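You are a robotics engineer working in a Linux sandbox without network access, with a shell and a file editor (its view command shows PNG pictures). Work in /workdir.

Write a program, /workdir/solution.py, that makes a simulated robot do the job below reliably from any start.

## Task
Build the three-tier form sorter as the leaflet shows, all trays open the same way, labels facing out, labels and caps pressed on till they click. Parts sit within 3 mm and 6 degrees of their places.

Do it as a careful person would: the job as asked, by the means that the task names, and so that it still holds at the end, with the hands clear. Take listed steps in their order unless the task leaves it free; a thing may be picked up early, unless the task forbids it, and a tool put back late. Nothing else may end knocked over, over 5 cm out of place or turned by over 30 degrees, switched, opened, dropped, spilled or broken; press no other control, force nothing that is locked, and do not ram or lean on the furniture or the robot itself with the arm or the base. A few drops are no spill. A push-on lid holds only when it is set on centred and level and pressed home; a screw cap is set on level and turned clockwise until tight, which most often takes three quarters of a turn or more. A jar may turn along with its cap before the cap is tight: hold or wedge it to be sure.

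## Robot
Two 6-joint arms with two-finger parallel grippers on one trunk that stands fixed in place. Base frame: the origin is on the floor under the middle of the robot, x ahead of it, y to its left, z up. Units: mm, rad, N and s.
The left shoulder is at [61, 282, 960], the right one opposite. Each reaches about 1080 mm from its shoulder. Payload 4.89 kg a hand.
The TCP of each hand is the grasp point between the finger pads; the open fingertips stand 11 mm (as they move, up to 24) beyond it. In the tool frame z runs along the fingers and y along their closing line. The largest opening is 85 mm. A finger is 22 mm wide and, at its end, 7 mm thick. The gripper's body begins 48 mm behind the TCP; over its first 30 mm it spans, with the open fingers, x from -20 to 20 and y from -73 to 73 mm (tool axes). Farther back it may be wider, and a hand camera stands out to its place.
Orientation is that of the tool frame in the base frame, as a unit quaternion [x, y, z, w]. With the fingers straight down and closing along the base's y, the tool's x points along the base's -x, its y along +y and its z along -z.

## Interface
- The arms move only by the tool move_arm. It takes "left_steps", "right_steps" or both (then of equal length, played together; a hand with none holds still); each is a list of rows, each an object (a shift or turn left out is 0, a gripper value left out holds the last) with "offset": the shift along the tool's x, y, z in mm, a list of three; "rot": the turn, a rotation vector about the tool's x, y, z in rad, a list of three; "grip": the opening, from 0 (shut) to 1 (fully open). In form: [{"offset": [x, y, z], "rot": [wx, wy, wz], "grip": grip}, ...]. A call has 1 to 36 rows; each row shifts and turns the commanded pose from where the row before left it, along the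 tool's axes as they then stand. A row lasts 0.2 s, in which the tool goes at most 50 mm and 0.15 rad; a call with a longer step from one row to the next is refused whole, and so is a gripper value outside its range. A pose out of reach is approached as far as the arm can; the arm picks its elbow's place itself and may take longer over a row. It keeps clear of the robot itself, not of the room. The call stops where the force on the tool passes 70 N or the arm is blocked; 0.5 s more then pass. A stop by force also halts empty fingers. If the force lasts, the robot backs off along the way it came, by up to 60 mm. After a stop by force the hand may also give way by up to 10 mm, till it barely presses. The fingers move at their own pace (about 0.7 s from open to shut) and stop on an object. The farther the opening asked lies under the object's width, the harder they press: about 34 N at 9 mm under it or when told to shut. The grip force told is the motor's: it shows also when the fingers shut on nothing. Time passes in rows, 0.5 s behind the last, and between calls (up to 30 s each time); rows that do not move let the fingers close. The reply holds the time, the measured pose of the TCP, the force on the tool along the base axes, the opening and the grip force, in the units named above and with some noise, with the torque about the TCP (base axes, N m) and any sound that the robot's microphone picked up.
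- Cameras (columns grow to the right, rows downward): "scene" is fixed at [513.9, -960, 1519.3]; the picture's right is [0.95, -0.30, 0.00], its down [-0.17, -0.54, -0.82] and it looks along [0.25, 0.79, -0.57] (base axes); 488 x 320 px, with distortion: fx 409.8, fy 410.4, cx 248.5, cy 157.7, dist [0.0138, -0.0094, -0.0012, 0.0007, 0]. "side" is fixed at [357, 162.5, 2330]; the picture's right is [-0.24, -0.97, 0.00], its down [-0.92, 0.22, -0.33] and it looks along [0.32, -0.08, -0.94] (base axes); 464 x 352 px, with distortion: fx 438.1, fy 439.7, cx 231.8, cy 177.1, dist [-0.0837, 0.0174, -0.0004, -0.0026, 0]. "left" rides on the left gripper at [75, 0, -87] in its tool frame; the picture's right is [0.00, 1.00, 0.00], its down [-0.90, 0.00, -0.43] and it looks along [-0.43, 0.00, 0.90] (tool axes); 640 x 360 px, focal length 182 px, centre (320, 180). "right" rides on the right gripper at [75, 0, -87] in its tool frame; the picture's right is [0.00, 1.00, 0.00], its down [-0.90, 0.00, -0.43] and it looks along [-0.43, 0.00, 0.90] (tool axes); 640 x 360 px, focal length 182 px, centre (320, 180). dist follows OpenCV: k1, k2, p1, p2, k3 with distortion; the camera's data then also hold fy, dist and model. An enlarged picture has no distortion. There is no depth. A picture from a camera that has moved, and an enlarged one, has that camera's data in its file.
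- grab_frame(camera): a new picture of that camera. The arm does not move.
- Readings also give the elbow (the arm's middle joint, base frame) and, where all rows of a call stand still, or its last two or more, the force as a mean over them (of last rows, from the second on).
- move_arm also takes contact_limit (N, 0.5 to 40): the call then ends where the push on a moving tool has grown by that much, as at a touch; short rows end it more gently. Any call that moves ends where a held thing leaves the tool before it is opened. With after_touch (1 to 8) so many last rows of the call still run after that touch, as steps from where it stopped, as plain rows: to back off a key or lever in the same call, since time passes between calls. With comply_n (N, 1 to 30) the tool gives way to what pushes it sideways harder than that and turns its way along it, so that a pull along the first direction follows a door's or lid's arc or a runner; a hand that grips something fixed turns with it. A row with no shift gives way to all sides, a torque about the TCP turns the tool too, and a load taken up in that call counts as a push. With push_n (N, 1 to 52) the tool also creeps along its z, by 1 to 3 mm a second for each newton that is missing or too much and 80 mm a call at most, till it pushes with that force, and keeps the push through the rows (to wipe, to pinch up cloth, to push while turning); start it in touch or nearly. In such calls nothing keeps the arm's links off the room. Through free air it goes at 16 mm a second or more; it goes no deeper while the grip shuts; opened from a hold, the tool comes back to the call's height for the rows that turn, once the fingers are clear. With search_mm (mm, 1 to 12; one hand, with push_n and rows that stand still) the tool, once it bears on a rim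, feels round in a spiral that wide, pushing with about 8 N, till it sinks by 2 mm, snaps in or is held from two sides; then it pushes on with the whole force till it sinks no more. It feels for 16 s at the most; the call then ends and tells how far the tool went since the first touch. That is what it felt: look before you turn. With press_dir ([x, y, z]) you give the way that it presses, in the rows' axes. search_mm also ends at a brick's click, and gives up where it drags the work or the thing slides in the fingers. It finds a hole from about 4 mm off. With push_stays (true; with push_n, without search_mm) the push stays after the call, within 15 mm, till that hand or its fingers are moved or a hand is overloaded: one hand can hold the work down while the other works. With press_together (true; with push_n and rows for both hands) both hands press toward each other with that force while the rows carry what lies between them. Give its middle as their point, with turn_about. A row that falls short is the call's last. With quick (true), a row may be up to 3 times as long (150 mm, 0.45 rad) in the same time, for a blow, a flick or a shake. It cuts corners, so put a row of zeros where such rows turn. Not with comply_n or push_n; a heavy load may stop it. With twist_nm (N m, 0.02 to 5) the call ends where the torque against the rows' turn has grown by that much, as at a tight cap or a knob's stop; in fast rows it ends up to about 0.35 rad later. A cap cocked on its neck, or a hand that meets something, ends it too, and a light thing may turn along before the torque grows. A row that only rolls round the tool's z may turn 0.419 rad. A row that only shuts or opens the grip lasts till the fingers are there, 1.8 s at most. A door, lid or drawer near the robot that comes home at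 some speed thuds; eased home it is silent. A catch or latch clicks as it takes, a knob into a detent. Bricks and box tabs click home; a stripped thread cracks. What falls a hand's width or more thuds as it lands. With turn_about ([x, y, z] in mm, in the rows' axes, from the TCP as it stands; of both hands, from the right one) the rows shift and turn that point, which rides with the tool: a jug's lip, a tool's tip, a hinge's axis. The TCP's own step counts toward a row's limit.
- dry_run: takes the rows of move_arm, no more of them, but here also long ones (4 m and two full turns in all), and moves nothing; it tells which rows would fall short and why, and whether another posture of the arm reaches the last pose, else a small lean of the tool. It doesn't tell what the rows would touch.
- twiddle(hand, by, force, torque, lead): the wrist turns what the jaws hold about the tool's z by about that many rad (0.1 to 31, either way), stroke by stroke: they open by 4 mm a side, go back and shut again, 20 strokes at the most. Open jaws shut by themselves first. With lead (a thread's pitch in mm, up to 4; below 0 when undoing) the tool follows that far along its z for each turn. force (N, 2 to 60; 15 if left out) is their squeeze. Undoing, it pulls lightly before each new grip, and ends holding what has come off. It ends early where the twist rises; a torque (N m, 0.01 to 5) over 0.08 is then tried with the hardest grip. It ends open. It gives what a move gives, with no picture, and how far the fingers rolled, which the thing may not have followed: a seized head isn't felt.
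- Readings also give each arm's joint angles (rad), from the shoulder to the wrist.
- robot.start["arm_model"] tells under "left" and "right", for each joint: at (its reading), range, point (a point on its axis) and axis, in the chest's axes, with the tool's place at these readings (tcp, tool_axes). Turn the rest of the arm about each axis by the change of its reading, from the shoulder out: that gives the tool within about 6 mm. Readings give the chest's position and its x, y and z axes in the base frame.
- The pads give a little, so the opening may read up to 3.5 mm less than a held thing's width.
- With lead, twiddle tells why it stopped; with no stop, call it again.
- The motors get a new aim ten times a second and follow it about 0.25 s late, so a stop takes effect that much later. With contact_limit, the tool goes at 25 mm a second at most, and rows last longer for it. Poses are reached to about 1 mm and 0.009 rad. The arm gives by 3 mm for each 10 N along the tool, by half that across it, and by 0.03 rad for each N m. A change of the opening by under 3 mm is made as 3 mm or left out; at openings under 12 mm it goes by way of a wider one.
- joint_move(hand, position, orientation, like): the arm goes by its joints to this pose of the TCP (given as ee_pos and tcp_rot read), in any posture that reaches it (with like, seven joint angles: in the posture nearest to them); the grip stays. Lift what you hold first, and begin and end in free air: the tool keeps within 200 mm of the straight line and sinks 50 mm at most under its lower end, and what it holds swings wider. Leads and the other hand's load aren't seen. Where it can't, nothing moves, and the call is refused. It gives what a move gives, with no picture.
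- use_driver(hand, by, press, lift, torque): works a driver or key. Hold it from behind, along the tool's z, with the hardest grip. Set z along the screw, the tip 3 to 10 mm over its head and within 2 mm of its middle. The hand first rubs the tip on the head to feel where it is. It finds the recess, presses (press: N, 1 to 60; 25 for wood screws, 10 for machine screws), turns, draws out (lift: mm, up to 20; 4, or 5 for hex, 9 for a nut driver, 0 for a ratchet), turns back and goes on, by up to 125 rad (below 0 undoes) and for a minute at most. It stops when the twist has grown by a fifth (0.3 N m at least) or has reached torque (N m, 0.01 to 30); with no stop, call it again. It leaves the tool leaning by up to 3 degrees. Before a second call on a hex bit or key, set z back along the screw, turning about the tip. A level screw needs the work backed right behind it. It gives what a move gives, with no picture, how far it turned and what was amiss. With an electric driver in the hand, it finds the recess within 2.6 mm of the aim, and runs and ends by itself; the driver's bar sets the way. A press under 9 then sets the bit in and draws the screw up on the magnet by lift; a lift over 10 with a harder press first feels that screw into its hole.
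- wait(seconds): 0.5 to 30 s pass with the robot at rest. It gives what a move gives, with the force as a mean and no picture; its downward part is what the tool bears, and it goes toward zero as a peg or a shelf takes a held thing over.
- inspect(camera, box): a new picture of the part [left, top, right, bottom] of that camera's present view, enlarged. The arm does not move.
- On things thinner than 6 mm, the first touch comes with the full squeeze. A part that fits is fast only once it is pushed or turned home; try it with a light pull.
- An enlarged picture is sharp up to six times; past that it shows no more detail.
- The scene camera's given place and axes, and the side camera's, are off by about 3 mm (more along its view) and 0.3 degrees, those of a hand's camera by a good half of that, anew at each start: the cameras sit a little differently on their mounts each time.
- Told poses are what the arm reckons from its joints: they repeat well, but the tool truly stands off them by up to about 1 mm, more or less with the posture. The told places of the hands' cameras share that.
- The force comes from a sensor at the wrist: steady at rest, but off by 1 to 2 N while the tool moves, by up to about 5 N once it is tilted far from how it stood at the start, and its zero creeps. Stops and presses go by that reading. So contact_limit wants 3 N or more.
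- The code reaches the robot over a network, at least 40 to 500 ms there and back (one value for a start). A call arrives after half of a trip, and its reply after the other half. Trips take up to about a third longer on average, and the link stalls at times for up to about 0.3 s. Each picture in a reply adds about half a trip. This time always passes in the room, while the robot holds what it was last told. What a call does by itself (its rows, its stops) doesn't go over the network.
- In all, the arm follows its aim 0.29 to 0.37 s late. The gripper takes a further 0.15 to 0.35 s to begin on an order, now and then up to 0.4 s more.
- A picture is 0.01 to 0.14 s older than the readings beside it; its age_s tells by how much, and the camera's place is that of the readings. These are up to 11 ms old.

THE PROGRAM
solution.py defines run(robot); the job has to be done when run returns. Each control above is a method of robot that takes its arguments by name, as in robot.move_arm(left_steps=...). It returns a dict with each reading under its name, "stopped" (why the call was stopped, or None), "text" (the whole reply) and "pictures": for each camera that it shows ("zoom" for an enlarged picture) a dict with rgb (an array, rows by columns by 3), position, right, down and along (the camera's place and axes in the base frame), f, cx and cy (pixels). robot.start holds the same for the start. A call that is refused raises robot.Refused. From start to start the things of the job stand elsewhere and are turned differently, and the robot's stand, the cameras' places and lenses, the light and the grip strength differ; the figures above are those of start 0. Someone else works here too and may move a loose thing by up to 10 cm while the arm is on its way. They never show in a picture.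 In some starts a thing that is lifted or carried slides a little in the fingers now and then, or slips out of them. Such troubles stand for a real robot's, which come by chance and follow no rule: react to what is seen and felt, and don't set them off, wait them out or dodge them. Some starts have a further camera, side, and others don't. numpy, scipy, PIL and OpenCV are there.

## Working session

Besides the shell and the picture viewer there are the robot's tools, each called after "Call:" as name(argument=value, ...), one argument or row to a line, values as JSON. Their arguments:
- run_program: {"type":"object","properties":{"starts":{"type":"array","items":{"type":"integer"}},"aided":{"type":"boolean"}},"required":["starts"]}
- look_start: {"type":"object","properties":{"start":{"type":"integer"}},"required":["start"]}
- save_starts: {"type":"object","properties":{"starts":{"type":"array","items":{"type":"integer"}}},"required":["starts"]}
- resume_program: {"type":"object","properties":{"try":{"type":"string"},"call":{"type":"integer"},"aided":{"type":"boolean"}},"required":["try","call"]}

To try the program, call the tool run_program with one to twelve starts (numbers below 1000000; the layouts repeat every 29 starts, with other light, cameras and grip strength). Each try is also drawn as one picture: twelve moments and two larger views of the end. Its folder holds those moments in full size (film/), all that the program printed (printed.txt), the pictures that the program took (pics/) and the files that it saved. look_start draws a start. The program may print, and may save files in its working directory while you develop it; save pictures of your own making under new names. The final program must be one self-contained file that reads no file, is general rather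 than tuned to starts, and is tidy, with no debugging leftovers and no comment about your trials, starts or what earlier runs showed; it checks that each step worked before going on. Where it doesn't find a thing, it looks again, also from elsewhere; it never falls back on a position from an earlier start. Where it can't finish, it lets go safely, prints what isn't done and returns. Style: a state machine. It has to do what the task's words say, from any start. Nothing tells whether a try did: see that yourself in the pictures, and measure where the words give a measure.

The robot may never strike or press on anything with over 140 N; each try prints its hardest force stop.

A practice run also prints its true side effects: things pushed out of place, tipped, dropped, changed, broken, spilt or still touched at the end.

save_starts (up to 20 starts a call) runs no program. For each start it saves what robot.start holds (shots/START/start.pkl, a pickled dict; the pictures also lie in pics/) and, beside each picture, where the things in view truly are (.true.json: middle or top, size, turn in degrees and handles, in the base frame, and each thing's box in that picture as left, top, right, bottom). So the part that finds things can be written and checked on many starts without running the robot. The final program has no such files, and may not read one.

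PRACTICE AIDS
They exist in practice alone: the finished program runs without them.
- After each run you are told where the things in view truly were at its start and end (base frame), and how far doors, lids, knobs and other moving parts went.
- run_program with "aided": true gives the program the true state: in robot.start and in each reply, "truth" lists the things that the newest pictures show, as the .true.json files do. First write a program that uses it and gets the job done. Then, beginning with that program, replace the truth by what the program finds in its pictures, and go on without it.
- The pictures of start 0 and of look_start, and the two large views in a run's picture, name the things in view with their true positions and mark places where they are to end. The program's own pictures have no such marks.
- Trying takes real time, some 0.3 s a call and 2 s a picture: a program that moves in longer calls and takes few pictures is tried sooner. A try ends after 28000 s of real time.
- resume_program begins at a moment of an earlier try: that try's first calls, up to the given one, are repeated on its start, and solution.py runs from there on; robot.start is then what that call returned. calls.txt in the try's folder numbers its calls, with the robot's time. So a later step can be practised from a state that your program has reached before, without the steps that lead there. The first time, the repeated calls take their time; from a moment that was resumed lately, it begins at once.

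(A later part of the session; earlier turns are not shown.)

```bash
cd /workdir && cat dev/j_eyes.py
```

```text
# ----------------------------------------------------------------- looking

OVERVIEWS = [((620, 230, 1050), 0.35), ((540, 190, 1130), 0.5), ((680, 260, 1100), 0.25)]
PARKING = (420, 300, 1070)
PATCHES = {"label": (9, 330, 2600), "cap": (11, 130, 1000), "tray": (20, 6000, 200000)}
SEARCH_SPOTS = [(0, 0, 0), (-190, 0, 0), (190, 0, 0)] + [
    (x, side * y, 0) for x in (-105, 105) for y in (170, 360, 520) for side in (-1, 1)]


class Eyes:
    """Takes the hands' cameras to where they are needed and keeps the bench up to date."""

    def __init__(self, bench, arms, planner):
        self.bench, self.arms, self.planner = bench, arms, planner
        self.duds = []

    def view(self, arm, point=None, radius=0.0):
        picture = arm.picture(point, radius)
        hands = [(hand_shape(round(min(each.opening + 0.8, 85))), each.pose) for each in self.arms]
        return View(picture, told_camera(picture) @ arm.trim, hands)

    def bring(self, arm, pose, opening=None):
        """Takes an arm to a pose by a free way."""
        if opening is not None and abs(opening - arm.opening) < 3:
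            opening = None
        arm.travel(self.planner.route(arm, pose, opening), opening)

    def park(self, arm):
        """Takes an empty hand out of the way."""
        place = np.array(PARKING) * (1, arm.kinematics.side, 1)
        if np.linalg.norm(arm.pose[:3, 3] - place) > 20:
            roll = arm.kinematics.solve(arm.pose)[0][0, 5]
            upright = turn(Z * np.clip(roll, -1.5, 1.5) * -arm.kinematics.side) @ DOWN
            self.bring(arm, frame(place, upright))

    def look_from(self, point, distance, merit, *without):
        """Brings the handier camera to bear on a point; gives the arm, or None."""
        bodies = self.bench.solids(*without) + self.bench.backdrop
        for arm in sorted(self.arms, key=lambda each: -each.kinematics.side * point[1]):
            if arm.load is None:
                if self.planner.other(arm).load is None:
                    self.park(self.planner.other(arm))
                pose = self.planner.vantage(arm, point, distance, merit, bodies)
                if pose is not None:
                    self.bring(arm, pose)
                    return arm
        return None

    def overview(self, attempt):
        """Takes both hands high over the table's front."""
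        place, pitch = OVERVIEWS[attempt % len(OVERVIEWS)]
        for arm in sorted(self.arms, key=lambda each: each.kinematics.side * each.pose[1, 3]):
            self.bring(arm, frame(np.array(place) * (1, arm.kinematics.side, 1), turn(-Y * pitch) @ DOWN), 85)

    def locate_tray(self, tray, level, arms, views):
        """The pose of a level tray, or None; enlarged pictures tell which way it opens."""
        pose = find_tray(tray, views, level)
        if pose is None:
            return None
        close = [self.view(arm, pose[:3, 3], 135) for arm in arms]
        keep("tray", part=tray.name, views=close, bodies=[], pose=pose)
        spread, bodies = (2, 2, 0.3, 0, 0, 0.01), self.bench.solids(tray)
        pose = tray_facing(fit(tray.shape, pose, close, spread, bodies).pose, close, bodies)
        return None if pose is None else fit(tray.shape, pose, close, spread, bodies).pose

    def review(self, attempt):
        """Makes sure where the tower stands and, with both hands free, the racks and their trays."""
        bench, top = self.bench, self.bench.top_tray()
        free = all(arm.load is None for arm in self.arms)
        if free:
            self.overview(attempt)
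            arms = self.arms
            packed = [tray for tray in bench.trays if tray.sure and not tray.stray and tray.seat is None]
        else:
            arms = [self.look_from(top.pose[:3, 3] + TRAY_HEIGHT * Z, 330, lambda way: 3 * way[2])]
            arms, packed = [arm for arm in arms if arm is not None], []
        views = [self.view(arm) for arm in arms]
        for tray in [top, *packed]:
            pose = self.refit(tray, views, (3, 3, 0.5, 0, 0, 0.02), 0.55)
            if pose is None:
                pose = self.locate_tray(tray, tray.pose[2, 3], arms, views)
            if tray is not top:
                tray.pose, tray.sure = pose, pose is not None
            elif pose is not None:
                bench.move_tower(pose @ flat_frame(0, 0, 0, np.pi * (pose[:3, 0] @ top.pose[:3, 0] < 0)))
        for arm in self.arms if free else ():
            self.review_rack(arm, views)

    def review_rack(self, arm, views):
        """Follows the rack on an arm's side, if it has been shoved."""
        shape, pose = self.bench.racks[arm.kinematics.side]
        bodies = [body for body in self.bench.solids() if body[1] is not pose]
        found = find_shoved(shape, pose, views, bodies)
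        if found is not None:
            close = [self.view(arm, apply(found, (x, 0, RAIL_TOP)), 90) for x in (-70, 70)]
            self.bench.move_rack(arm.kinematics.side, fit(shape, found, close, (3, 3, 0.3, 0, 0, 0.02), bodies).pose)

    def survey(self, attempt):
        """Finds the table, the trays, the racks with what they hold, and the loose parts."""
        bench = self.bench
        self.overview(attempt)
        for arm in self.arms:
            arm.calibrate()
        views = [self.view(arm) for arm in self.arms]
        bench.table = find_table(views, TABLE_HEIGHT)
        bench.racks = {}
        bench.backdrop = find_backdrop(views, bench.table, 385)
        for part in bench.parts:
            part.lose()
        for tray, level in zip(bench.trays, TABLE_HEIGHT + np.array([0, BOARD_TOP, BOARD_TOP])):
            tray.pose, tray.sure = self.locate_tray(tray, level, self.arms, views), True
            if tray.pose is None:
                raise Setback(f"the {tray.name} is not seen")
            tray.homes["rack"] = tray.pose
        for side in (-1, 1):
            views += self.survey_rack(side, attempt)
        self.sight(views)
        keep('survey', part='', views=views, bodies=bench.solids(), pose=None)

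    def survey_rack(self, side, attempt):
        bench, views = self.bench, []
        along, across = bench.table[:3, 0], bench.table[:3, 1]
        base = bench.trays[0].pose[:3, 3]
        middle = base + side * 410 * across + 30 * Z
        for lean in (-0.45, 0.3):
            wanted = unit(Z + lean * along - side * 0.2 * (1 + attempt) * across)
            arm = self.look_from(middle, 280, lambda way: 6 * way @ wanted)
            if arm is not None:
                views += [self.view(arm, middle + step * along, 95) for step in (-80, 80)]
        views += [self.view(arm)] if arm is not None else []
        guess = find_rack(views, bench.table, base, side)
        if guess is None:
            raise Setback("a rack is not seen")
        rack = fit(rack_shape(side), guess, views, (4, 4, 0.3, 0, 0, 0.02), bench.solids()).pose
        bench.racks[side] = rack_shape(side), rack
        stock = [(bench.risers, frame((x, 0, RAIL_TOP + 20)), 2) for x in RAIL_RISERS]
        stock += [(bench.caps, frame((x, 0, RAIL_TOP + 7)), 2) for x in RAIL_CAPS]
        stock += [([bench.divider], flat_frame(0, -HOLDER_Y, BOARD_TOP + 20, np.pi / 2), 15)] * (side < 0)
        for parts, slot, play in stock:
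            part = next((each for each in parts if each.pose is None), None)
            if part is not None:
                found = fit(part.shape, rack @ slot, views, (play, 2, 0.5, 0, 0, 0), bench.solids(), rack[:3, :3])
                note("stock", part.name, found.pose, found.share, found.count, self.painted(part, found.pose, views))
                if found.share > 0.45 and self.painted(part, found.pose, views) > 0.6:
                    part.pose, part.sure, part.homes["rack"] = found.pose, True, found.pose
        return views

    def painted(self, part, pose, views):
        """The share of a label's or a cap's visible bulk that shows its colour."""
        if part.colour == "pale" or part in self.bench.trays:
            return 1.0
        points = apply(pose, 0.75 * part.shape.points)
        shown = [view.shows(part.colour, points[view.sees(points, self.bench.solids(part))]) for view in views]
        return float(np.concatenate(shown).mean()) if sum(map(len, shown)) > 5 else 0.0

    def sightings(self, part, views):
        """Places where the views show a patch like the part that no known thing accounts for."""
        bench = self.bench
        known = [apply(other.pose, other.shape.points) for other in bench.things()
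                 if other.sure and (other.colour == part.colour or other is bench.divider)]
        known.append(apply(bench.backdrop[1][1], LEAFLET * (1, 0.98, 0.95) + 14 * Z))
        points = []
        for view in views:
            for uv in view.blobs(part.colour, TABLE_HEIGHT + 12, *PATCHES[part.name.split()[-1]], known):
                ray = view.rays(uv)
                point = bench.surface(view.eye, ray)
                if point is not None and point[2] > TABLE_HEIGHT - 2:
                    point = point + ray * 9 / min(ray[2], -0.3)
                    if self.worth_a_look(part, point):
                        points.append(point)
        places, points = [], np.reshape(points, (-1, 3))
        while len(points):
            near = np.linalg.norm(points[:, None] - points, axis=2) < 1.1 * part.shape.size
            group = near[near.sum(1).argmax()]
            places.append((int(group.sum()), points[group].mean(0)))
            points = points[~group]
        return places

    def worth_a_look(self, part, point):
        """Whether a point is open from above, and neither a like part's place nor tried before."""
        bench = self.bench
        taken = [other.pose[:3, 3] for other in bench.things(part) if other.name == part.name]
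        return (clearance(point[None, None], 0.0, bench.backdrop, 1.0)[0] > -12
                and all(np.linalg.norm(point - other) > 14 for other in self.duds + taken)
                and (part in bench.trays or bench.levels(point[None], part)[0] < point[2] + 35))

    def sight(self, views):
        """Gives rough places to those labels and caps that have none."""
        bench = self.bench
        for parts in [[label] for label in bench.labels] + [bench.caps]:
            missing = [part for part in parts if part.pose is None]
            for count, point in self.sightings(missing[0], views) if missing else ():
                note("sighting", parts[0].name, count, point)
                if missing and count >= 2 and self.worth_a_look(missing[0], point):
                    missing.pop(0).pose = frame(point)

    def leads(self, part, spot, views, least):
        """Points round a spot at which the views may show the part, the likeliest first."""
        bench, points = self.bench, []
        if part.colour != "pale":
            points += [point for _, point in self.sightings(part, views)]
        spots = open_spots(bench.solids(), spot, 135, round(3 * grain(part.shape.size)))
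        spots = spots[~bench.by_colour(part, spots) & (clearance(spots[:, None], 0.0, bench.backdrop) > 20)]
        if len(spots) and len(views) > 1:
            found = spot_by_edges(part, spots, views, bench.solids())
            note("by edges", *[x for merit, pose in found[:3] for x in (merit, pose[:3, 3])])
            points += [pose[:3, 3] for merit, pose in found[:3] if merit > least]
        return points

    def search(self, part, attempt):
        """Looks for a part, first where it was last seen and then ever farther from there."""
        bench, tower = self.bench, self.bench.trays[0].pose
        start = apply(bench.table, (250, -250, 0)) if part.last_seen is None else part.last_seen
        spots = [start] + sorted(apply(tower, SEARCH_SPOTS), key=lambda spot: np.linalg.norm(spot - start))
        self.duds = []
        for spot in np.array(spots):
            spot[2] = max(bench.levels(spot[None])[0], TABLE_HEIGHT) + 8
            outward = unit((spot - tower[:3, 3] - X) * (1, 1, 0))
            views = []
            for side in (-1, 1):
                wanted = unit(Z + 0.45 * turn(Z * side * (1.0 + 0.4 * (attempt % 3))) @ outward)
                arm = self.look_from(spot, 280, lambda way: 6 * way @ wanted)
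                if arm is not None:
                    views.append(self.view(arm, spot, 110 + part.shape.size))
            keep("search", part=part.name, views=views, bodies=bench.solids(), pose=None, spot=spot)
            if self.at_home(part, views):
                return
            for point in self.leads(part, spot, views, 1.7 - 0.3 * attempt):
                if self.worth_a_look(part, point):
                    part.pose = frame(point)
                    self.examine(part)
                    if part.sure:
                        return

    def at_home(self, part, views):
        """Whether the views show the part in a hole or a slot that takes it; its pose is then set."""
        for home in part.homes.values():
            spread = (6, 6, 2, 0, 0, 0) if part.shape.round else (3, 14, 2, 0, 0.02, 0.02)
            found = fit(part.shape, home, views, spread, self.bench.solids(part), home[:3, :3])
            note("at home", part.name, found.pose[:3, 3] - home[:3, 3], found.share, found.count)
            if found.share > 0.56 and found.count > 120 and self.painted(part, found.pose, views) > 0.6:
                part.pose, part.sure, part.doubtful = found.pose, True, False
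                return True
        return False

    def examine(self, part):
        """Looks at a sighted part from several sides, till it is clear how it lies or that it isn't there."""
        bench, views, guess = self.bench, [], None
        point, size = part.pose[:3, 3].copy(), max(part.shape.size, 32)

        def merit(way):
            apart = min([angle_between(way, view.eye - point) for view in views] + [0.9])
            sideways = 0.0 if guess is None else abs(way @ guess.pose[:3, 2])
            return 2 * apart + sideways - 2 * abs(angle_between(way, Z) - 0.62)

        for _ in range(5):
            arm = self.look_from(point, 128 + 1.8 * size, merit, part)
            if arm is None:
                break
            views.append(self.view(arm, point, size + 30))
            if len(views) >= 3:
                if self.at_home(part, views):
                    return
                guess = self.recognise(part, views)
                if guess is None or not part.doubtful:
                    break
                point = part.pose[:3, 3]
        keep("examine", part=part.name, point=point, views=views, bodies=bench.solids(part), pose=part.pose)
        if guess is None:
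            self.duds.append(point)
            part.lose()
        self.sight(views)
        for other in bench.things(part):
            if not other.sure and np.linalg.norm(other.pose[:3, 3] - point) < 50:
                self.recognise(other, views)
                other.sure = other.sure and not other.doubtful

    def recognise(self, part, views):
        """Takes the pose that the views show for a sighted part; gives the Guess, or None."""
        bench, point, size = self.bench, part.pose[:3, 3], part.shape.size
        bodies = bench.solids(part)
        spots = open_spots(bodies, point, size + 25, round(3 * grain(size)))
        by_colour = bench.by_colour(part, point[None])[0]
        guess = identify(part, point, spots, views, bodies, by_colour) if len(spots) else None
        if guess is None or guess.merit < 1.5:
            note("unrecognised", part.name, point, guess and guess.merit)
            part.sure = False
            return None
        pose, part.doubtful = bench.settled(part, guess.pose), guess.margin < 0.12
        if part in bench.labels + bench.trays:
            facing = tray_facing(pose, views, bodies) if part in bench.trays else label_facing(part, pose, views, bodies)
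            pose, part.doubtful = (pose, True) if facing is None else (facing, False)
        elif part in bench.caps:
            part.doubtful |= np.abs(pose[2, :3]).max() < 0.9999 and not part.laid_out
        part.pose, part.sure = pose, True
        note("recognised", part.name, part.pose, guess.merit, guess.margin, guess.flat, part.doubtful)
        return guess

    def refit(self, part, views, spread, least=0.35):
        """Fits a part where it is thought to be; gives the pose, or None if it isn't there."""
        found = fit(part.shape, part.pose, views, spread, self.bench.solids(part))
        painted = self.painted(part, found.pose, views)
        note("refit", part.name, found.pose[:3, 3] - part.pose[:3, 3], rotvec(found.pose[:3, :3] @ part.pose[:3, :3].T), found.share, found.count, painted)
        keep("refit", part=part.name, views=views, prior=part.pose, pose=found.pose, bodies=self.bench.solids(part))
        return found.pose if found.share > least and found.count > 12 and painted > 0.4 else None

    def close_view(self, arm, part, margin=15):
        """What a hand sees of a part that it holds or stands over."""
        return self.view(arm, None if part.shape.size > 50 else part.pose[:3, 3], part.shape.size + margin)

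    def line_up(self, arm, support, from_aside):
        """Looks at the arm's load near its seat, and gives the pose of the tray that takes it.

        A load that has moved in the fingers is also looked at from aside.
        """
        part, spread = arm.load, (4, 4, 1, 0.004, 0.004, 0.02)
        whole = self.view(arm)
        if part in self.bench.trays:
            corners = sorted(apply(support.pose, [(x, y, TRAY_HEIGHT) for x, y in HOLES]),
                             key=lambda corner: -np.linalg.norm(corner - part.pose[:3, 3]))
            views, close = [whole] + [self.view(arm, corner, 60) for corner in corners[:2]], [whole]
        else:
            close = [self.view(arm, part.pose[:3, 3] - Z * (0.4 * part.kind.entry + 5), part.shape.size + 16)]
            views = [whole, *close]
        found = self.refit(support, views, spread, 0.45)
        if found is None or from_aside or self.in_hand(arm, close):
            aside = self.side_views(arm)
            seen = self.refit(support, aside, spread, 0.45)
            found = seen if found is None else found
            if found is None:
                raise Setback(f"the {support.name} is not where it was")
            for view in aside if seen is not None else ():
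                view.move(found @ inverse(seen) @ view.camera)
                close.append(view)
            self.in_hand(arm, close)
        return found

    def side_views(self, arm):
        """What the other hand sees of this arm's load and of what lies under it."""
        part, along = arm.load, self.bench.table[:3, 0]
        across = -arm.kinematics.side * self.bench.table[:3, 1]
        tray = part in self.bench.trays
        point = part.pose[:3, 3] + (90 * across - 15 * Z) * tray
        wanted = unit(across + 0.8 * Z - 0.3 * along)
        helper = self.look_from(point, 240, lambda way: 5 * way @ wanted, part)
        if helper is None:
            return []
        if tray:
            return [self.view(helper, point - 30 * across + step * along, 85) for step in (-55, 55)]
        return [self.view(helper), self.view(helper, point, part.shape.size + 25)]

    def in_hand(self, arm, views):
        """Brings the hold on the arm's load up to date; tells whether it has moved in the fingers."""
        part, bodies, R = arm.load, self.bench.solids(arm.load), arm.pose[:3, :3]
        pose, pads = arm.pose @ inverse(arm.grasp), apply(arm.pose, (0, 0, finger_tip(arm.opening) - 8))
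        play, droop = (1.0, 0.03) if part in self.bench.trays else (0.3, 0.01)

        def fitted(down, slide, aside, along, angle):
            return fit(part.shape, shifted(pose, slide * R @ down), views,
                       (aside, play, along, droop, angle, 0.01), bodies, R @ axes_from(down, Y), pads)

        close = found = fitted(arm.plumb, 0, 1.2, 0.6, 0.01 if part in self.bench.labels else 0.04)
        least = close.share + (0.14 if len(views) == 1 else 0.05)
        ways = [arm.plumb] + [arm.downward()] * (angle_between(arm.plumb, arm.downward()) > 0.3)
        for down, slide in itertools.product(ways, np.arange(0, min(part.shape.size, 36), 6)):
            wide = fitted(down, slide, 2.5, 4.5, 0.2)
            sunk = (apply(wide.pose @ inverse(pose), pads) - pads) @ R @ down
            worth = wide.share - max(0.002 * sunk, -0.04 * sunk)
            if worth > least:
                found, least = wide, worth
        D = inverse(arm.pose) @ found.pose @ arm.grasp
        note("in hand", part.name, found.pose[:3, 3] - pose[:3, 3], rotvec(D[:3, :3]), close.share, found.share, found.count)
        keep("hand", part=part.name, views=views, prior=pose, pose=found.pose, bodies=[], tool=arm.pose, opening=arm.opening, plumb=arm.plumb)
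        if found.share < 0.36:
            raise Setback(f"the {part.name} is not seen in the hand")
        part.pose, arm.hold = found.pose, inverse(found.pose) @ arm.pose
        return found is not close
```

```bash
cd /workdir && cat dev/g_arm.py dev/h_bench.py dev/z_dev.py
```

```text
# ---------------------------------------------------------------- the arms

ROW_SHIFT, ROW_TURN = 45.0, 0.14


def paced(leg, tail):
    """Poses along a leg, one for each row, so that the tool starts and stops gently."""
    gaps = [gap_between(a, b) for a, b in zip(leg, leg[1:])]
    lengths = np.cumsum([0] + [max(d / ROW_SHIFT, a / ROW_TURN, 1e-9) for d, a in gaps])
    for count in itertools.count(1):
        k = np.arange(count)
        steps = np.minimum(0.97, 0.35 * np.minimum(k + 1, count - k))
        if steps.sum() >= lengths[-1]:
            break
    marks = np.cumsum(steps) * lengths[-1] / steps.sum()
    if tail and lengths[-1] - np.append(0, marks)[-2] > 0.13:
        marks = np.insert(marks, -1, marks[-1] - 0.06)
    places = np.interp(marks, lengths, np.arange(len(leg)))
    return [blend(leg[i], leg[i + 1], place - i)
            for place, i in zip(places, np.minimum(places.astype(int), len(leg) - 2))]


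class Arm:
    """One arm with its gripper and camera, and what it holds."""

    def __init__(self, robot, hand):
        self.robot, self.hand = robot, hand
        self.kinematics = Kinematics(robot.start, hand)
        self.load = self.hold = self.grasp = self.plumb = None
        self.clicked = False
        self.gains = np.ones(3)
        self._read(robot.start)
        self.mount = inverse(self.pose) @ told_camera(robot.start["pictures"][hand])
        self.trim = np.eye(4)

    def _read(self, reply):
        self.pose = frame(reply[self.hand + "_ee_pos"],
                          Rotation.from_quat(reply[self.hand + "_tcp_rot"]).as_matrix())
        self.opening = reply[self.hand + "_gripper_width"]
        self.force = np.array(reply[self.hand + "_wrist_force"], float)
        heard = str(reply.get("heard", ""))
        self.clicked |= "snap" in heard or "click" in heard
        if self.load is not None:
            self.load.pose = self.pose @ inverse(self.hold)

    def _run(self, rows, **options):
        """Plays the rows; tells why they stopped, if they did."""
        for first in range(0, len(rows), 36):
            reply = self.robot.move_arm(**{self.hand + "_steps": rows[first:first + 36]}, **options)
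            self._read(reply)
            if reply["stopped"]:
                return reply["stopped"]
        return None

    def _rows(self, legs, tail):
        poses = [self.pose] + [pose for leg in legs for pose in paced(leg, tail and leg is legs[-1])]
        steps = [inverse(a) @ b for a, b in zip(poses, poses[1:])]
        return [{"offset": step[:3, 3].tolist(), "rot": rotvec(step[:3, :3]).tolist()} for step in steps]

    def travel(self, legs, opening=None):
        """Follows a route through free air, setting the fingers on its last leg."""
        rows = self._rows(legs, True)
        if opening is not None:
            rows[-min(len(rows), 6)]["grip"] = opening / 85
        stopped, goal = self._run(rows), legs[-1][-1]
        if not stopped and gap_between(self.pose, goal)[0] > 2:
            stopped = self._run(self._rows([[self.pose, goal]], True))
        distance, angle = gap_between(self.pose, goal)
        if stopped or distance > 6 or angle > 0.06:
            raise Setback(f"the {self.hand} arm fell short: {stopped}")

    def go(self, pose):
        self.travel([[self.pose, pose]])

    def feel(self, pose, limit):
        """Goes slowly to the pose; tells whether something was touched on the way."""
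        stopped = self._run(self._rows([[self.pose, pose]], False), contact_limit=limit)
        if stopped and "left the tool" in stopped:
            raise Setback(f"the {self.hand} arm fell short: {stopped}")
        return bool(stopped)

    def grip(self, opening):
        self._run([{"grip": min(opening / 85, 1.0)}])

    def take(self, part, hold):
        """Notes the load, the tool's pose in its frame, and which way was down as it was gripped."""
        self.load, self.hold, self.grasp, self.plumb = part, hold, hold, self.downward()

    def downward(self):
        """The way down between the finger pads, in the tool frame."""
        return unit(-self.pose[2, :3] * (1, 0, 1))

    def reachable(self, poses):
        """The first of the poses that the arm can take, else the one that it comes nearest to."""
        return poses[np.minimum(self.kinematics.solve(np.array(poses))[1], 0.03).argmax()]

    def rise(self, by):
        """Goes straight up, as far as the arm reaches."""
        self.go(self.reachable([shifted(self.pose, Z * height) for height in np.linspace(by, 1, 8)]))

    def push(self, force, rows, slide=(0, 0, 0), **options):
        """Pushes straight down with this force for so many rows, sliding so far meanwhile."""
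        row = {"offset": (np.array(slide) @ self.pose[:3, :3] / rows).tolist()}
        return self._run([row] * rows, push_n=force, press_dir=(-self.pose[2, :3]).tolist(), **options)

    def camera(self, poses):
        return poses @ self.mount @ self.trim

    def glimpse(self, poses, points):
        """Where points lie in the camera's whole picture, for tool poses (n, 4, 4)."""
        picture, camera = self.robot.start["pictures"][self.hand], self.camera(poses)
        v = (np.reshape(points, (-1, 3)) - camera[..., None, :3, 3]) @ camera[..., :3, :3]
        return (picture["cx"], picture["cy"]) + picture["f"] * v[..., :2] / np.maximum(v[..., 2:], 1.0)

    def picture(self, point=None, radius=0.0):
        """The whole picture, or the enlarged part of it that shows a ball round the point."""
        if point is None:
            picture = self.robot.grab_frame(camera=self.hand)["pictures"][self.hand]
        else:
            size = np.array(self.robot.start["pictures"][self.hand]["rgb"].shape[1::-1], float)
            axes = self.camera(self.pose)[:3, :3].T
            uv = self.glimpse(self.pose, point + radius * np.vstack([axes, -axes]))
            half = size * np.clip((np.ptp(uv, axis=0) / size).max(), 1 / 6, 1) / 2
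            middle = np.clip((uv.min(0) + uv.max(0)) / 2, half, size - half)
            box = np.append(middle - half, middle + half).tolist()
            picture = self.robot.inspect(camera=self.hand, box=box)["pictures"]["zoom"]
        self.pose = told_camera(picture) @ inverse(self.mount)
        return dict(picture, rgb=np.asarray(picture["rgb"])[..., :3] * self.gains)

    def calibrate(self):
        """Finds how the camera truly sits and its colour cast, by how it sees the open fingers."""
        views = [View(self.picture(apply(self.pose, (0, y, 5)), 14), self.mount) for y in (-45, 45)]
        fingers, spread = finger_lines(self.opening), [4.5] * 3 + [0.004] * 3
        found = max((fit(fingers, frame(self.mount[:3, :3] @ offset), views, spread, about=self.mount[:3, 3])
                     for offset in itertools.product((0, -4, 4), (0, -4, 4), (0, -6, 6))),
                    key=lambda each: each.share)
        if found.share < 0.7:
            raise Setback(f"the {self.hand} camera does not show its fingers")
        self.trim = inverse(self.mount) @ inverse(found.pose) @ self.mount
        plate = np.array([(11, y, z) for y in (44.5, 46, 47.5) for z in range(-8, 5)], float)
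        grey = np.exp(np.median([view.read(view.tone, view.project(apply(found.pose, plate * (1, side, 1))))
                                 for view, side in zip(views, (-1, 1))], (0, 1))) - 14
        self.gains = self.gains * np.clip(grey.mean() / grey, 0.75, 1.33)
        note("gains", self.hand, (100 * self.gains).round(), found.share)

    def hand_balls(self):
        """Balls in the tool frame that fill the hand and its load."""
        balls = hand_balls(round(min(self.opening, 85)))
        if self.load is None:
            return balls
        points = self.load.shape.points
        points = apply(inverse(self.hold), points[::1 + len(points) // 70])
        return np.vstack([balls, np.column_stack([points, np.zeros(len(points))])])

    def posture(self, poses):
        """Joint angles for tool poses, and the room left; there is none where the camera meets the forearm."""
        q, room = self.kinematics.solve(poses)
        _, at = self.kinematics.links(q)
        camera = placed(poses, np.array([CAMERA_BALL[:3]]))[:, 0] - at["end"]
        along = unit(at["elbow"] - at["end"])
        off = camera - along * np.maximum((camera * along).sum(1, keepdims=True), 0)
        return q, np.minimum(room, (np.linalg.norm(off, axis=1) - CAMERA_BALL[3] - 52) / 100)

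    def link_balls(self, q):
        """Middles (n, m, 3) and radii of balls that fill the arm for joint angles (n, 6)."""
        _, at = self.kinematics.links(q)
        lateral, n, e, z = self.kinematics.lateral, at["n"], at["e"], at["z"]
        outward = n * self.kinematics.side
        rods = [(self.kinematics.base + lateral[1] * n, at["elbow"] + lateral[1] * n, 65, 6),
                (at["elbow"] + 10 * outward, at["elbow"] + lateral[1] * n, 70, 3),
                (at["elbow"] + lateral[3] * n, at["end"] + lateral[3] * n, 55, 9),
                (at["end"] + 8 * outward, at["bend"], 55, 4),
                (at["bend"] - 20 * e, at["centre"], 55, 3),
                (at["centre"] - 20 * z, at["centre"] + 150 * z, 53, 4)]
        middles = [a + share * (b - a) for a, b, _, count in rods for share in np.linspace(0, 1, count)]
        return np.stack(middles, 1), np.repeat([rod[2] for rod in rods], [rod[3] for rod in rods])


# ------------------------------------------------- what is known of the bench

TABLE_HEIGHT = 740.0
TABLE_SHAPE = Shape([[(0, 750), (-1200, 0), (-40, 0)]], pitch=5000)
COLOURS = ("blue", "green", "red")
Step = collections.namedtuple("Step", "name choices support seat")


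@functools.lru_cache(maxsize=None)
def lump(radius):
    """Stands in for a thing that has only been sighted."""
    return Shape(rods=[(0, 0, -10, max(12, radius / 2.6), radius, radius)], pitch=100)


class Bench:
    """The table, what stands fast on it, the parts of the kit, and the steps of the leaflet."""

    def __init__(self):
        kinds = make_kinds()
        self.trays = [Part(f"{colour} tray", kinds["top tray" if colour == "red" else "tray"], colour)
                      for colour in COLOURS]
        self.labels = [Part(f"{colour} label", kinds["label"], colour) for colour in COLOURS]
        self.risers = [Part("riser", kinds["riser"], "pale") for _ in range(8)]
        self.caps = [Part("cap", kinds["cap"], "black") for _ in range(4)]
        self.divider = Part("divider", kinds["divider"], "pale")
        self.parts = [*self.trays, *self.labels, *self.risers, *self.caps, self.divider]
        self.table = None
        self.racks, self.backdrop = {}, []
        self.steps = list(self._leaflet())

    def _leaflet(self):
        """The steps in their order. A seat is given in the frame of the base tray."""
        corners = [f"{'rear' if x > 0 else 'front'} {'left' if y > 0 else 'right'}" for x, y in HOLES]
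        for tier, (tray, label) in enumerate(zip(self.trays, self.labels)):
            floor = tier * TIER
            if tier > 0:
                yield Step(tray.name, [tray], self.trays[tier - 1], frame(Z * floor))
            if tier == 2:
                yield Step("divider", [self.divider], tray, frame((GUIDE_X, 0, floor + 23)))
            yield Step(label.name, [label], tray, frame((-115.5, 0, floor + 26)))
            name, choices, height = ("cap", self.caps, 7) if tier == 2 else ("riser", self.risers, 20)
            for corner, (x, y) in zip(corners, HOLES):
                yield Step(f"{corner} {name} on the {tray.name}", choices, tray,
                           frame((x, y, floor + TRAY_HEIGHT + height)))

    def things(self, *without):
        return [part for part in self.parts if part.pose is not None and part not in without]

    def solids(self, *without):
        """The bodies whose shapes and places are known well."""
        ground = [] if self.table is None else [(TABLE_SHAPE, self.table), *self.racks.values()]
        return ground + [(part.shape, part.pose) for part in self.things(*without) if part.sure]

    def obstacles(self, *without):
        """All that a hand has to keep clear of."""
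        lumps = [(lump(round(part.shape.size)), part.pose) for part in self.things(*without) if not part.sure]
        return self.solids(*without) + self.backdrop + lumps

    def surface(self, eye, ray):
        """Where a ray first meets a known surface, or None."""
        points = eye + np.arange(40, 1200, 1.5)[:, None] * ray
        solid = clearance(points[:, None], 0.0, self.solids(), 1.0) < 0
        return points[solid.argmax()] if solid.any() else None

    def by_colour(self, part, points):
        """Whether the part would stand out by its colour at each of these points."""
        tray = self.trays[self.labels.index(part)] if part in self.labels else None
        if tray is None or tray.pose is None:
            return np.full(len(points), part.colour != "pale")
        return (np.abs(apply(inverse(tray.pose), points) - 18 * Z) > (130, 96, 34)).any(1)

    def goal(self, step):
        return self.trays[0].pose @ step.seat

    def top_tray(self):
        return [tray for tray in self.trays if tray.seat is not None][-1]

    def move_tower(self, pose):
        """Takes a new pose of the topmost built-in tray for all that is built together."""
        base = flat_frame(*pose[:2, 3], TABLE_HEIGHT, yaw_of(pose))
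        for part in self.parts:
            if part.seat is not None:
                part.pose = base @ part.seat

    def move_rack(self, side, pose):
        """Takes a new pose of a rack for all that lies on it."""
        shape, was = self.racks[side]
        self.racks[side] = shape, pose

        def carried(thing):
            local = inverse(was) @ thing
            return pose @ local if (np.abs(local[:3, 3] - shape.middle) < shape.most - shape.middle)[:2].all() else thing

        for part in self.parts:
            if "rack" in part.homes:
                part.homes["rack"] = carried(part.homes["rack"])
            if part.pose is not None and part.seat is None and part not in self.trays:
                part.pose = carried(part.pose)

    def levels(self, points, *without):
        """The height of the topmost known surface at each of the points' places."""
        heights = np.arange(TABLE_HEIGHT + 230.5, TABLE_HEIGHT - 2, -1.0)
        column = points[:, None] * (1, 1, 0) + heights[:, None] * Z
        solid = clearance(column.reshape(-1, 1, 3), 0.0, self.solids(*without), 1.0) < 0
        solid = solid.reshape(len(points), -1)
        return np.where(solid.any(1), heights[solid.argmax(1)] + 0.5, 0.0)

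    def settled(self, part, pose):
        """The pose with a round part's y axis level, and laid flat where it nearly lies flat."""
        R = pose[:3, :3]
        if part.shape.round and abs(R[2, 2]) < 0.995:
            R = axes_from(R[:, 2], np.cross(Z, R[:, 2]))
        up = np.abs(R[2]).argmax()
        flat = frame(pose[:3, 3], swing(R[:, up] * np.sign(R[2, up]), Z) @ R)
        points = apply(flat, part.shape.points)
        drop = points[:, 2].min() - self.levels(pose[None, :3, 3], part)[0]
        if part.shape.size * math.acos(min(abs(R[2, up]), 1)) < 2.8 and abs(drop) < 2:
            return shifted(flat, -drop * Z)
        return frame(pose[:3, 3], R)

    def clearings(self, part):
        """Level places with room round them, where a small part can be laid down."""
        spots = level_grid(self.table, np.arange(48, 340, 24), np.arange(-1100, -99, 25), 0).reshape(-1, 3)
        ring = np.array([turn(Z * angle)[:, 0] for angle in np.arange(8) * np.pi / 4])
        spots[:, 2] = self.levels(spots, part)
        above = spots[:, None] + np.vstack([Z, Z + 22 * ring]) * (1, 1, 26)
        room = clearance(above, 0.0, self.obstacles(part))
        spots = spots[(room > 24) & (spots[:, 2] < TABLE_HEIGHT + 20)]
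        round_about = self.levels((spots[:, None] + 38 * ring).reshape(-1, 3), part).reshape(-1, 8)
        spots = spots[(round_about == spots[:, 2:]).all(1)]
        for tray in self.things(part):
            if tray in self.trays and (tray.colour == part.colour or tray.seat is not None):
                spots = spots[(np.abs(apply(inverse(tray.pose), spots)[:, :2]) > (117, 83)).any(1)]
        return spots


# ---- development only
import pickle, os, json, time
np.set_printoptions(precision=2, suppress=True, linewidth=200)
DEV = dict(calls=0, kept=0, clock=0.0)
def _fmt(x):
    if isinstance(x, np.ndarray):
        if x.shape == (4, 4): return f"<{x[0,3]:.1f} {x[1,3]:.1f} {x[2,3]:.1f} x{x[:3,0].round(2)} z{x[:3,2].round(2)}>"
        return str(x.round(3 if np.abs(x).max() < .2 else 1).tolist()).replace(',', '')
    if isinstance(x, (float, np.floating)): return f"{x:.2f}"
    return str(x)
def note(*a):
    open('log.txt', 'a').write(f"{DEV['calls']:4d} " + ' '.join(map(_fmt, a)) + '\n')
def _slim(v):
    return dict(jpg=cv2.imencode('.png', np.clip(np.exp(v.tone) - 14, 0, 255).round().astype(np.uint8))[1] if not hasattr(v, 'raw') else cv2.imencode('.png', v.raw)[1], f=v.f, cx=v.cx + .5, cy=v.cy + .5, camera=v.camera, blockers=[_body(b) for b in v.blockers])
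def _body(b): return (dict(b[0].__dict__), b[1])
def keep(tag, **kw):
    kw['views'] = [_slim(v) for v in kw['views']]; kw['bodies'] = [_body(b) for b in kw['bodies']]
    pickle.dump(kw, open(f"k{DEV['calls']:04d}_{tag}.pkl", 'wb'))
_vi = View.__init__
def _vinit(s, picture, *a):
    s.raw = np.ascontiguousarray(np.asarray(picture['rgb'])[..., :3]).round().clip(0, 255).astype(np.uint8); _vi(s, picture, *a)
View.__init__ = _vinit
class Counted:
    def __init__(s, r): s._r = r; s.start = r.start; s.Refused = r.Refused
    def __getattr__(s, n):
        f = getattr(s._r, n)
        def g(**kw):
            DEV['calls'] += 1
            r = f(**kw); DEV['clock'] = r.get('clock', DEV['clock']); DEV['last'] = r
            extra = {k: v for k, v in r.items() if v and k not in ('text', 'pictures', 'truth', 'clock') and not k.startswith(('left', 'right', 'chest', 'stopped in', 'stops so'))}
            if 'changed by as much' in str(extra.get('stopped')): del extra['stopped']
            if extra and n == 'move_arm': note('   reply', extra)
            return r
        return g
def _dump(o, b):
    if isinstance(o, Part): return ('P', b.bench.parts.index(o))
    if isinstance(o, Arm): return ('A', b.arms.index(o))
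    if isinstance(o, Step): return ('S', o.name)
    if isinstance(o, Shape): return ('H', dict(o.__dict__))
    if isinstance(o, Move): return ('M', [_dump(x, b) for x in o])
    if type(o) is dict and o and type(next(iter(o.values()))) is tuple: return ('D', {k: _dump(v, b) for k, v in o.items()})
    if type(o) is list: return ('L', [_dump(x, b) for x in o])
    if type(o) is tuple: return ('T', [_dump(x, b) for x in o])
    return ('V', o)
def _load(t, b):
    k, o = t
    if k == 'H': s = Shape.__new__(Shape); s.__dict__.update(o); return s
    if k == 'D': return {a: _load(v, b) for a, v in o.items()}
    if k in 'LTM': o = [_load(x, b) for x in o]
    return dict(P=lambda: b.bench.parts[o], A=lambda: b.arms[o], S=lambda: next(s for s in b.bench.steps if s.name == o), M=lambda: Move(*o), T=lambda: tuple(o)).get(k, lambda: o)()
SKIP = ('setbacks', 'bench', 'arms', 'planner', 'eyes', 'robot', 'kinematics', 'kind', 'shape', 'steps', 'parts')
def _objs(b): return [b, b.bench, b.eyes, *b.arms, *b.bench.parts]
def checkpoint(b, state):
    note('==', state.__name__, f"t={DEV['clock']:.0f} cpu={time.process_time():.0f}")
    start = dict(b.arms[0].robot.start)
    start['pictures'] = {k: dict(p, rgb=np.zeros(p['rgb'].shape[:2] + (0,))) for k, p in start['pictures'].items()}
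    objs = [{k: _dump(v, b) for k, v in o.__dict__.items() if k not in SKIP} for o in _objs(b)]
    pickle.dump(dict(state=state.__name__, start=start, objs=objs), open(f"c{DEV['calls']:04d}.pkl", 'wb'))
    if DEV.get('until') and DEV['until'](b, state): raise SystemExit
def restore(robot, path):
    c = pickle.load(open(path, 'rb')); robot.start = c['start']; b = Builder(robot)
    for o, d in zip(_objs(b), c['objs']): o.__dict__.update({k: _load(v, b) for k, v in d.items()})
    if len(getattr(b.bench, 'ground', ())) == 3: b.bench.racks = dict(zip((-1, 1), b.bench.__dict__.pop('ground')[1:]))
    return b, getattr(b, c['state'])
def inject(b, chances, seed=0):
    """Test hook: the program's own hand lets go in mid-carry."""
    rng = np.random.default_rng(seed + int(abs(b.arms[0].pose[0, 3]) * 10)); travel = Arm.travel; left = dict(chances)
    def t(s, legs, opening=None):
        k = s.load.name.split()[-1] if s.load is not None else None
        rows = s._rows(legs, True)
        if k in left and len(rows) > 7 and left[k][1] > 0 and rng.random() < left[k][0]:
            left[k] = (left[k][0], left[k][1] - 1); n = rng.integers(0, len(rows)); rows[n]['grip'] = min((s.opening + (30 if k == 'tray' else 14)) / 85, 1)
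            s._run(rows[:n + 3]); s.robot.wait(seconds=1); note('INJECTED', s.load.name, s.load.pose[:3, 3])
            if k == 'tray': part, s.load = s.load, None; s.rise(50); s.load, s.hold = part, inverse(part.pose) @ s.pose
            raise Setback('injected drop')
        return travel(s, legs, opening)
    Arm.travel = t
def run(robot):
    robot = Counted(robot)
    if RESUME:
        DEV['calls'] = int(RESUME[-8:-4]); b, state = restore(robot, RESUME)
    else:
        b = Builder(robot); state = b.survey
    try:
        if 'experiment' in globals(): state = experiment(b, state)
        b.run(state)
    except SystemExit: pass
```

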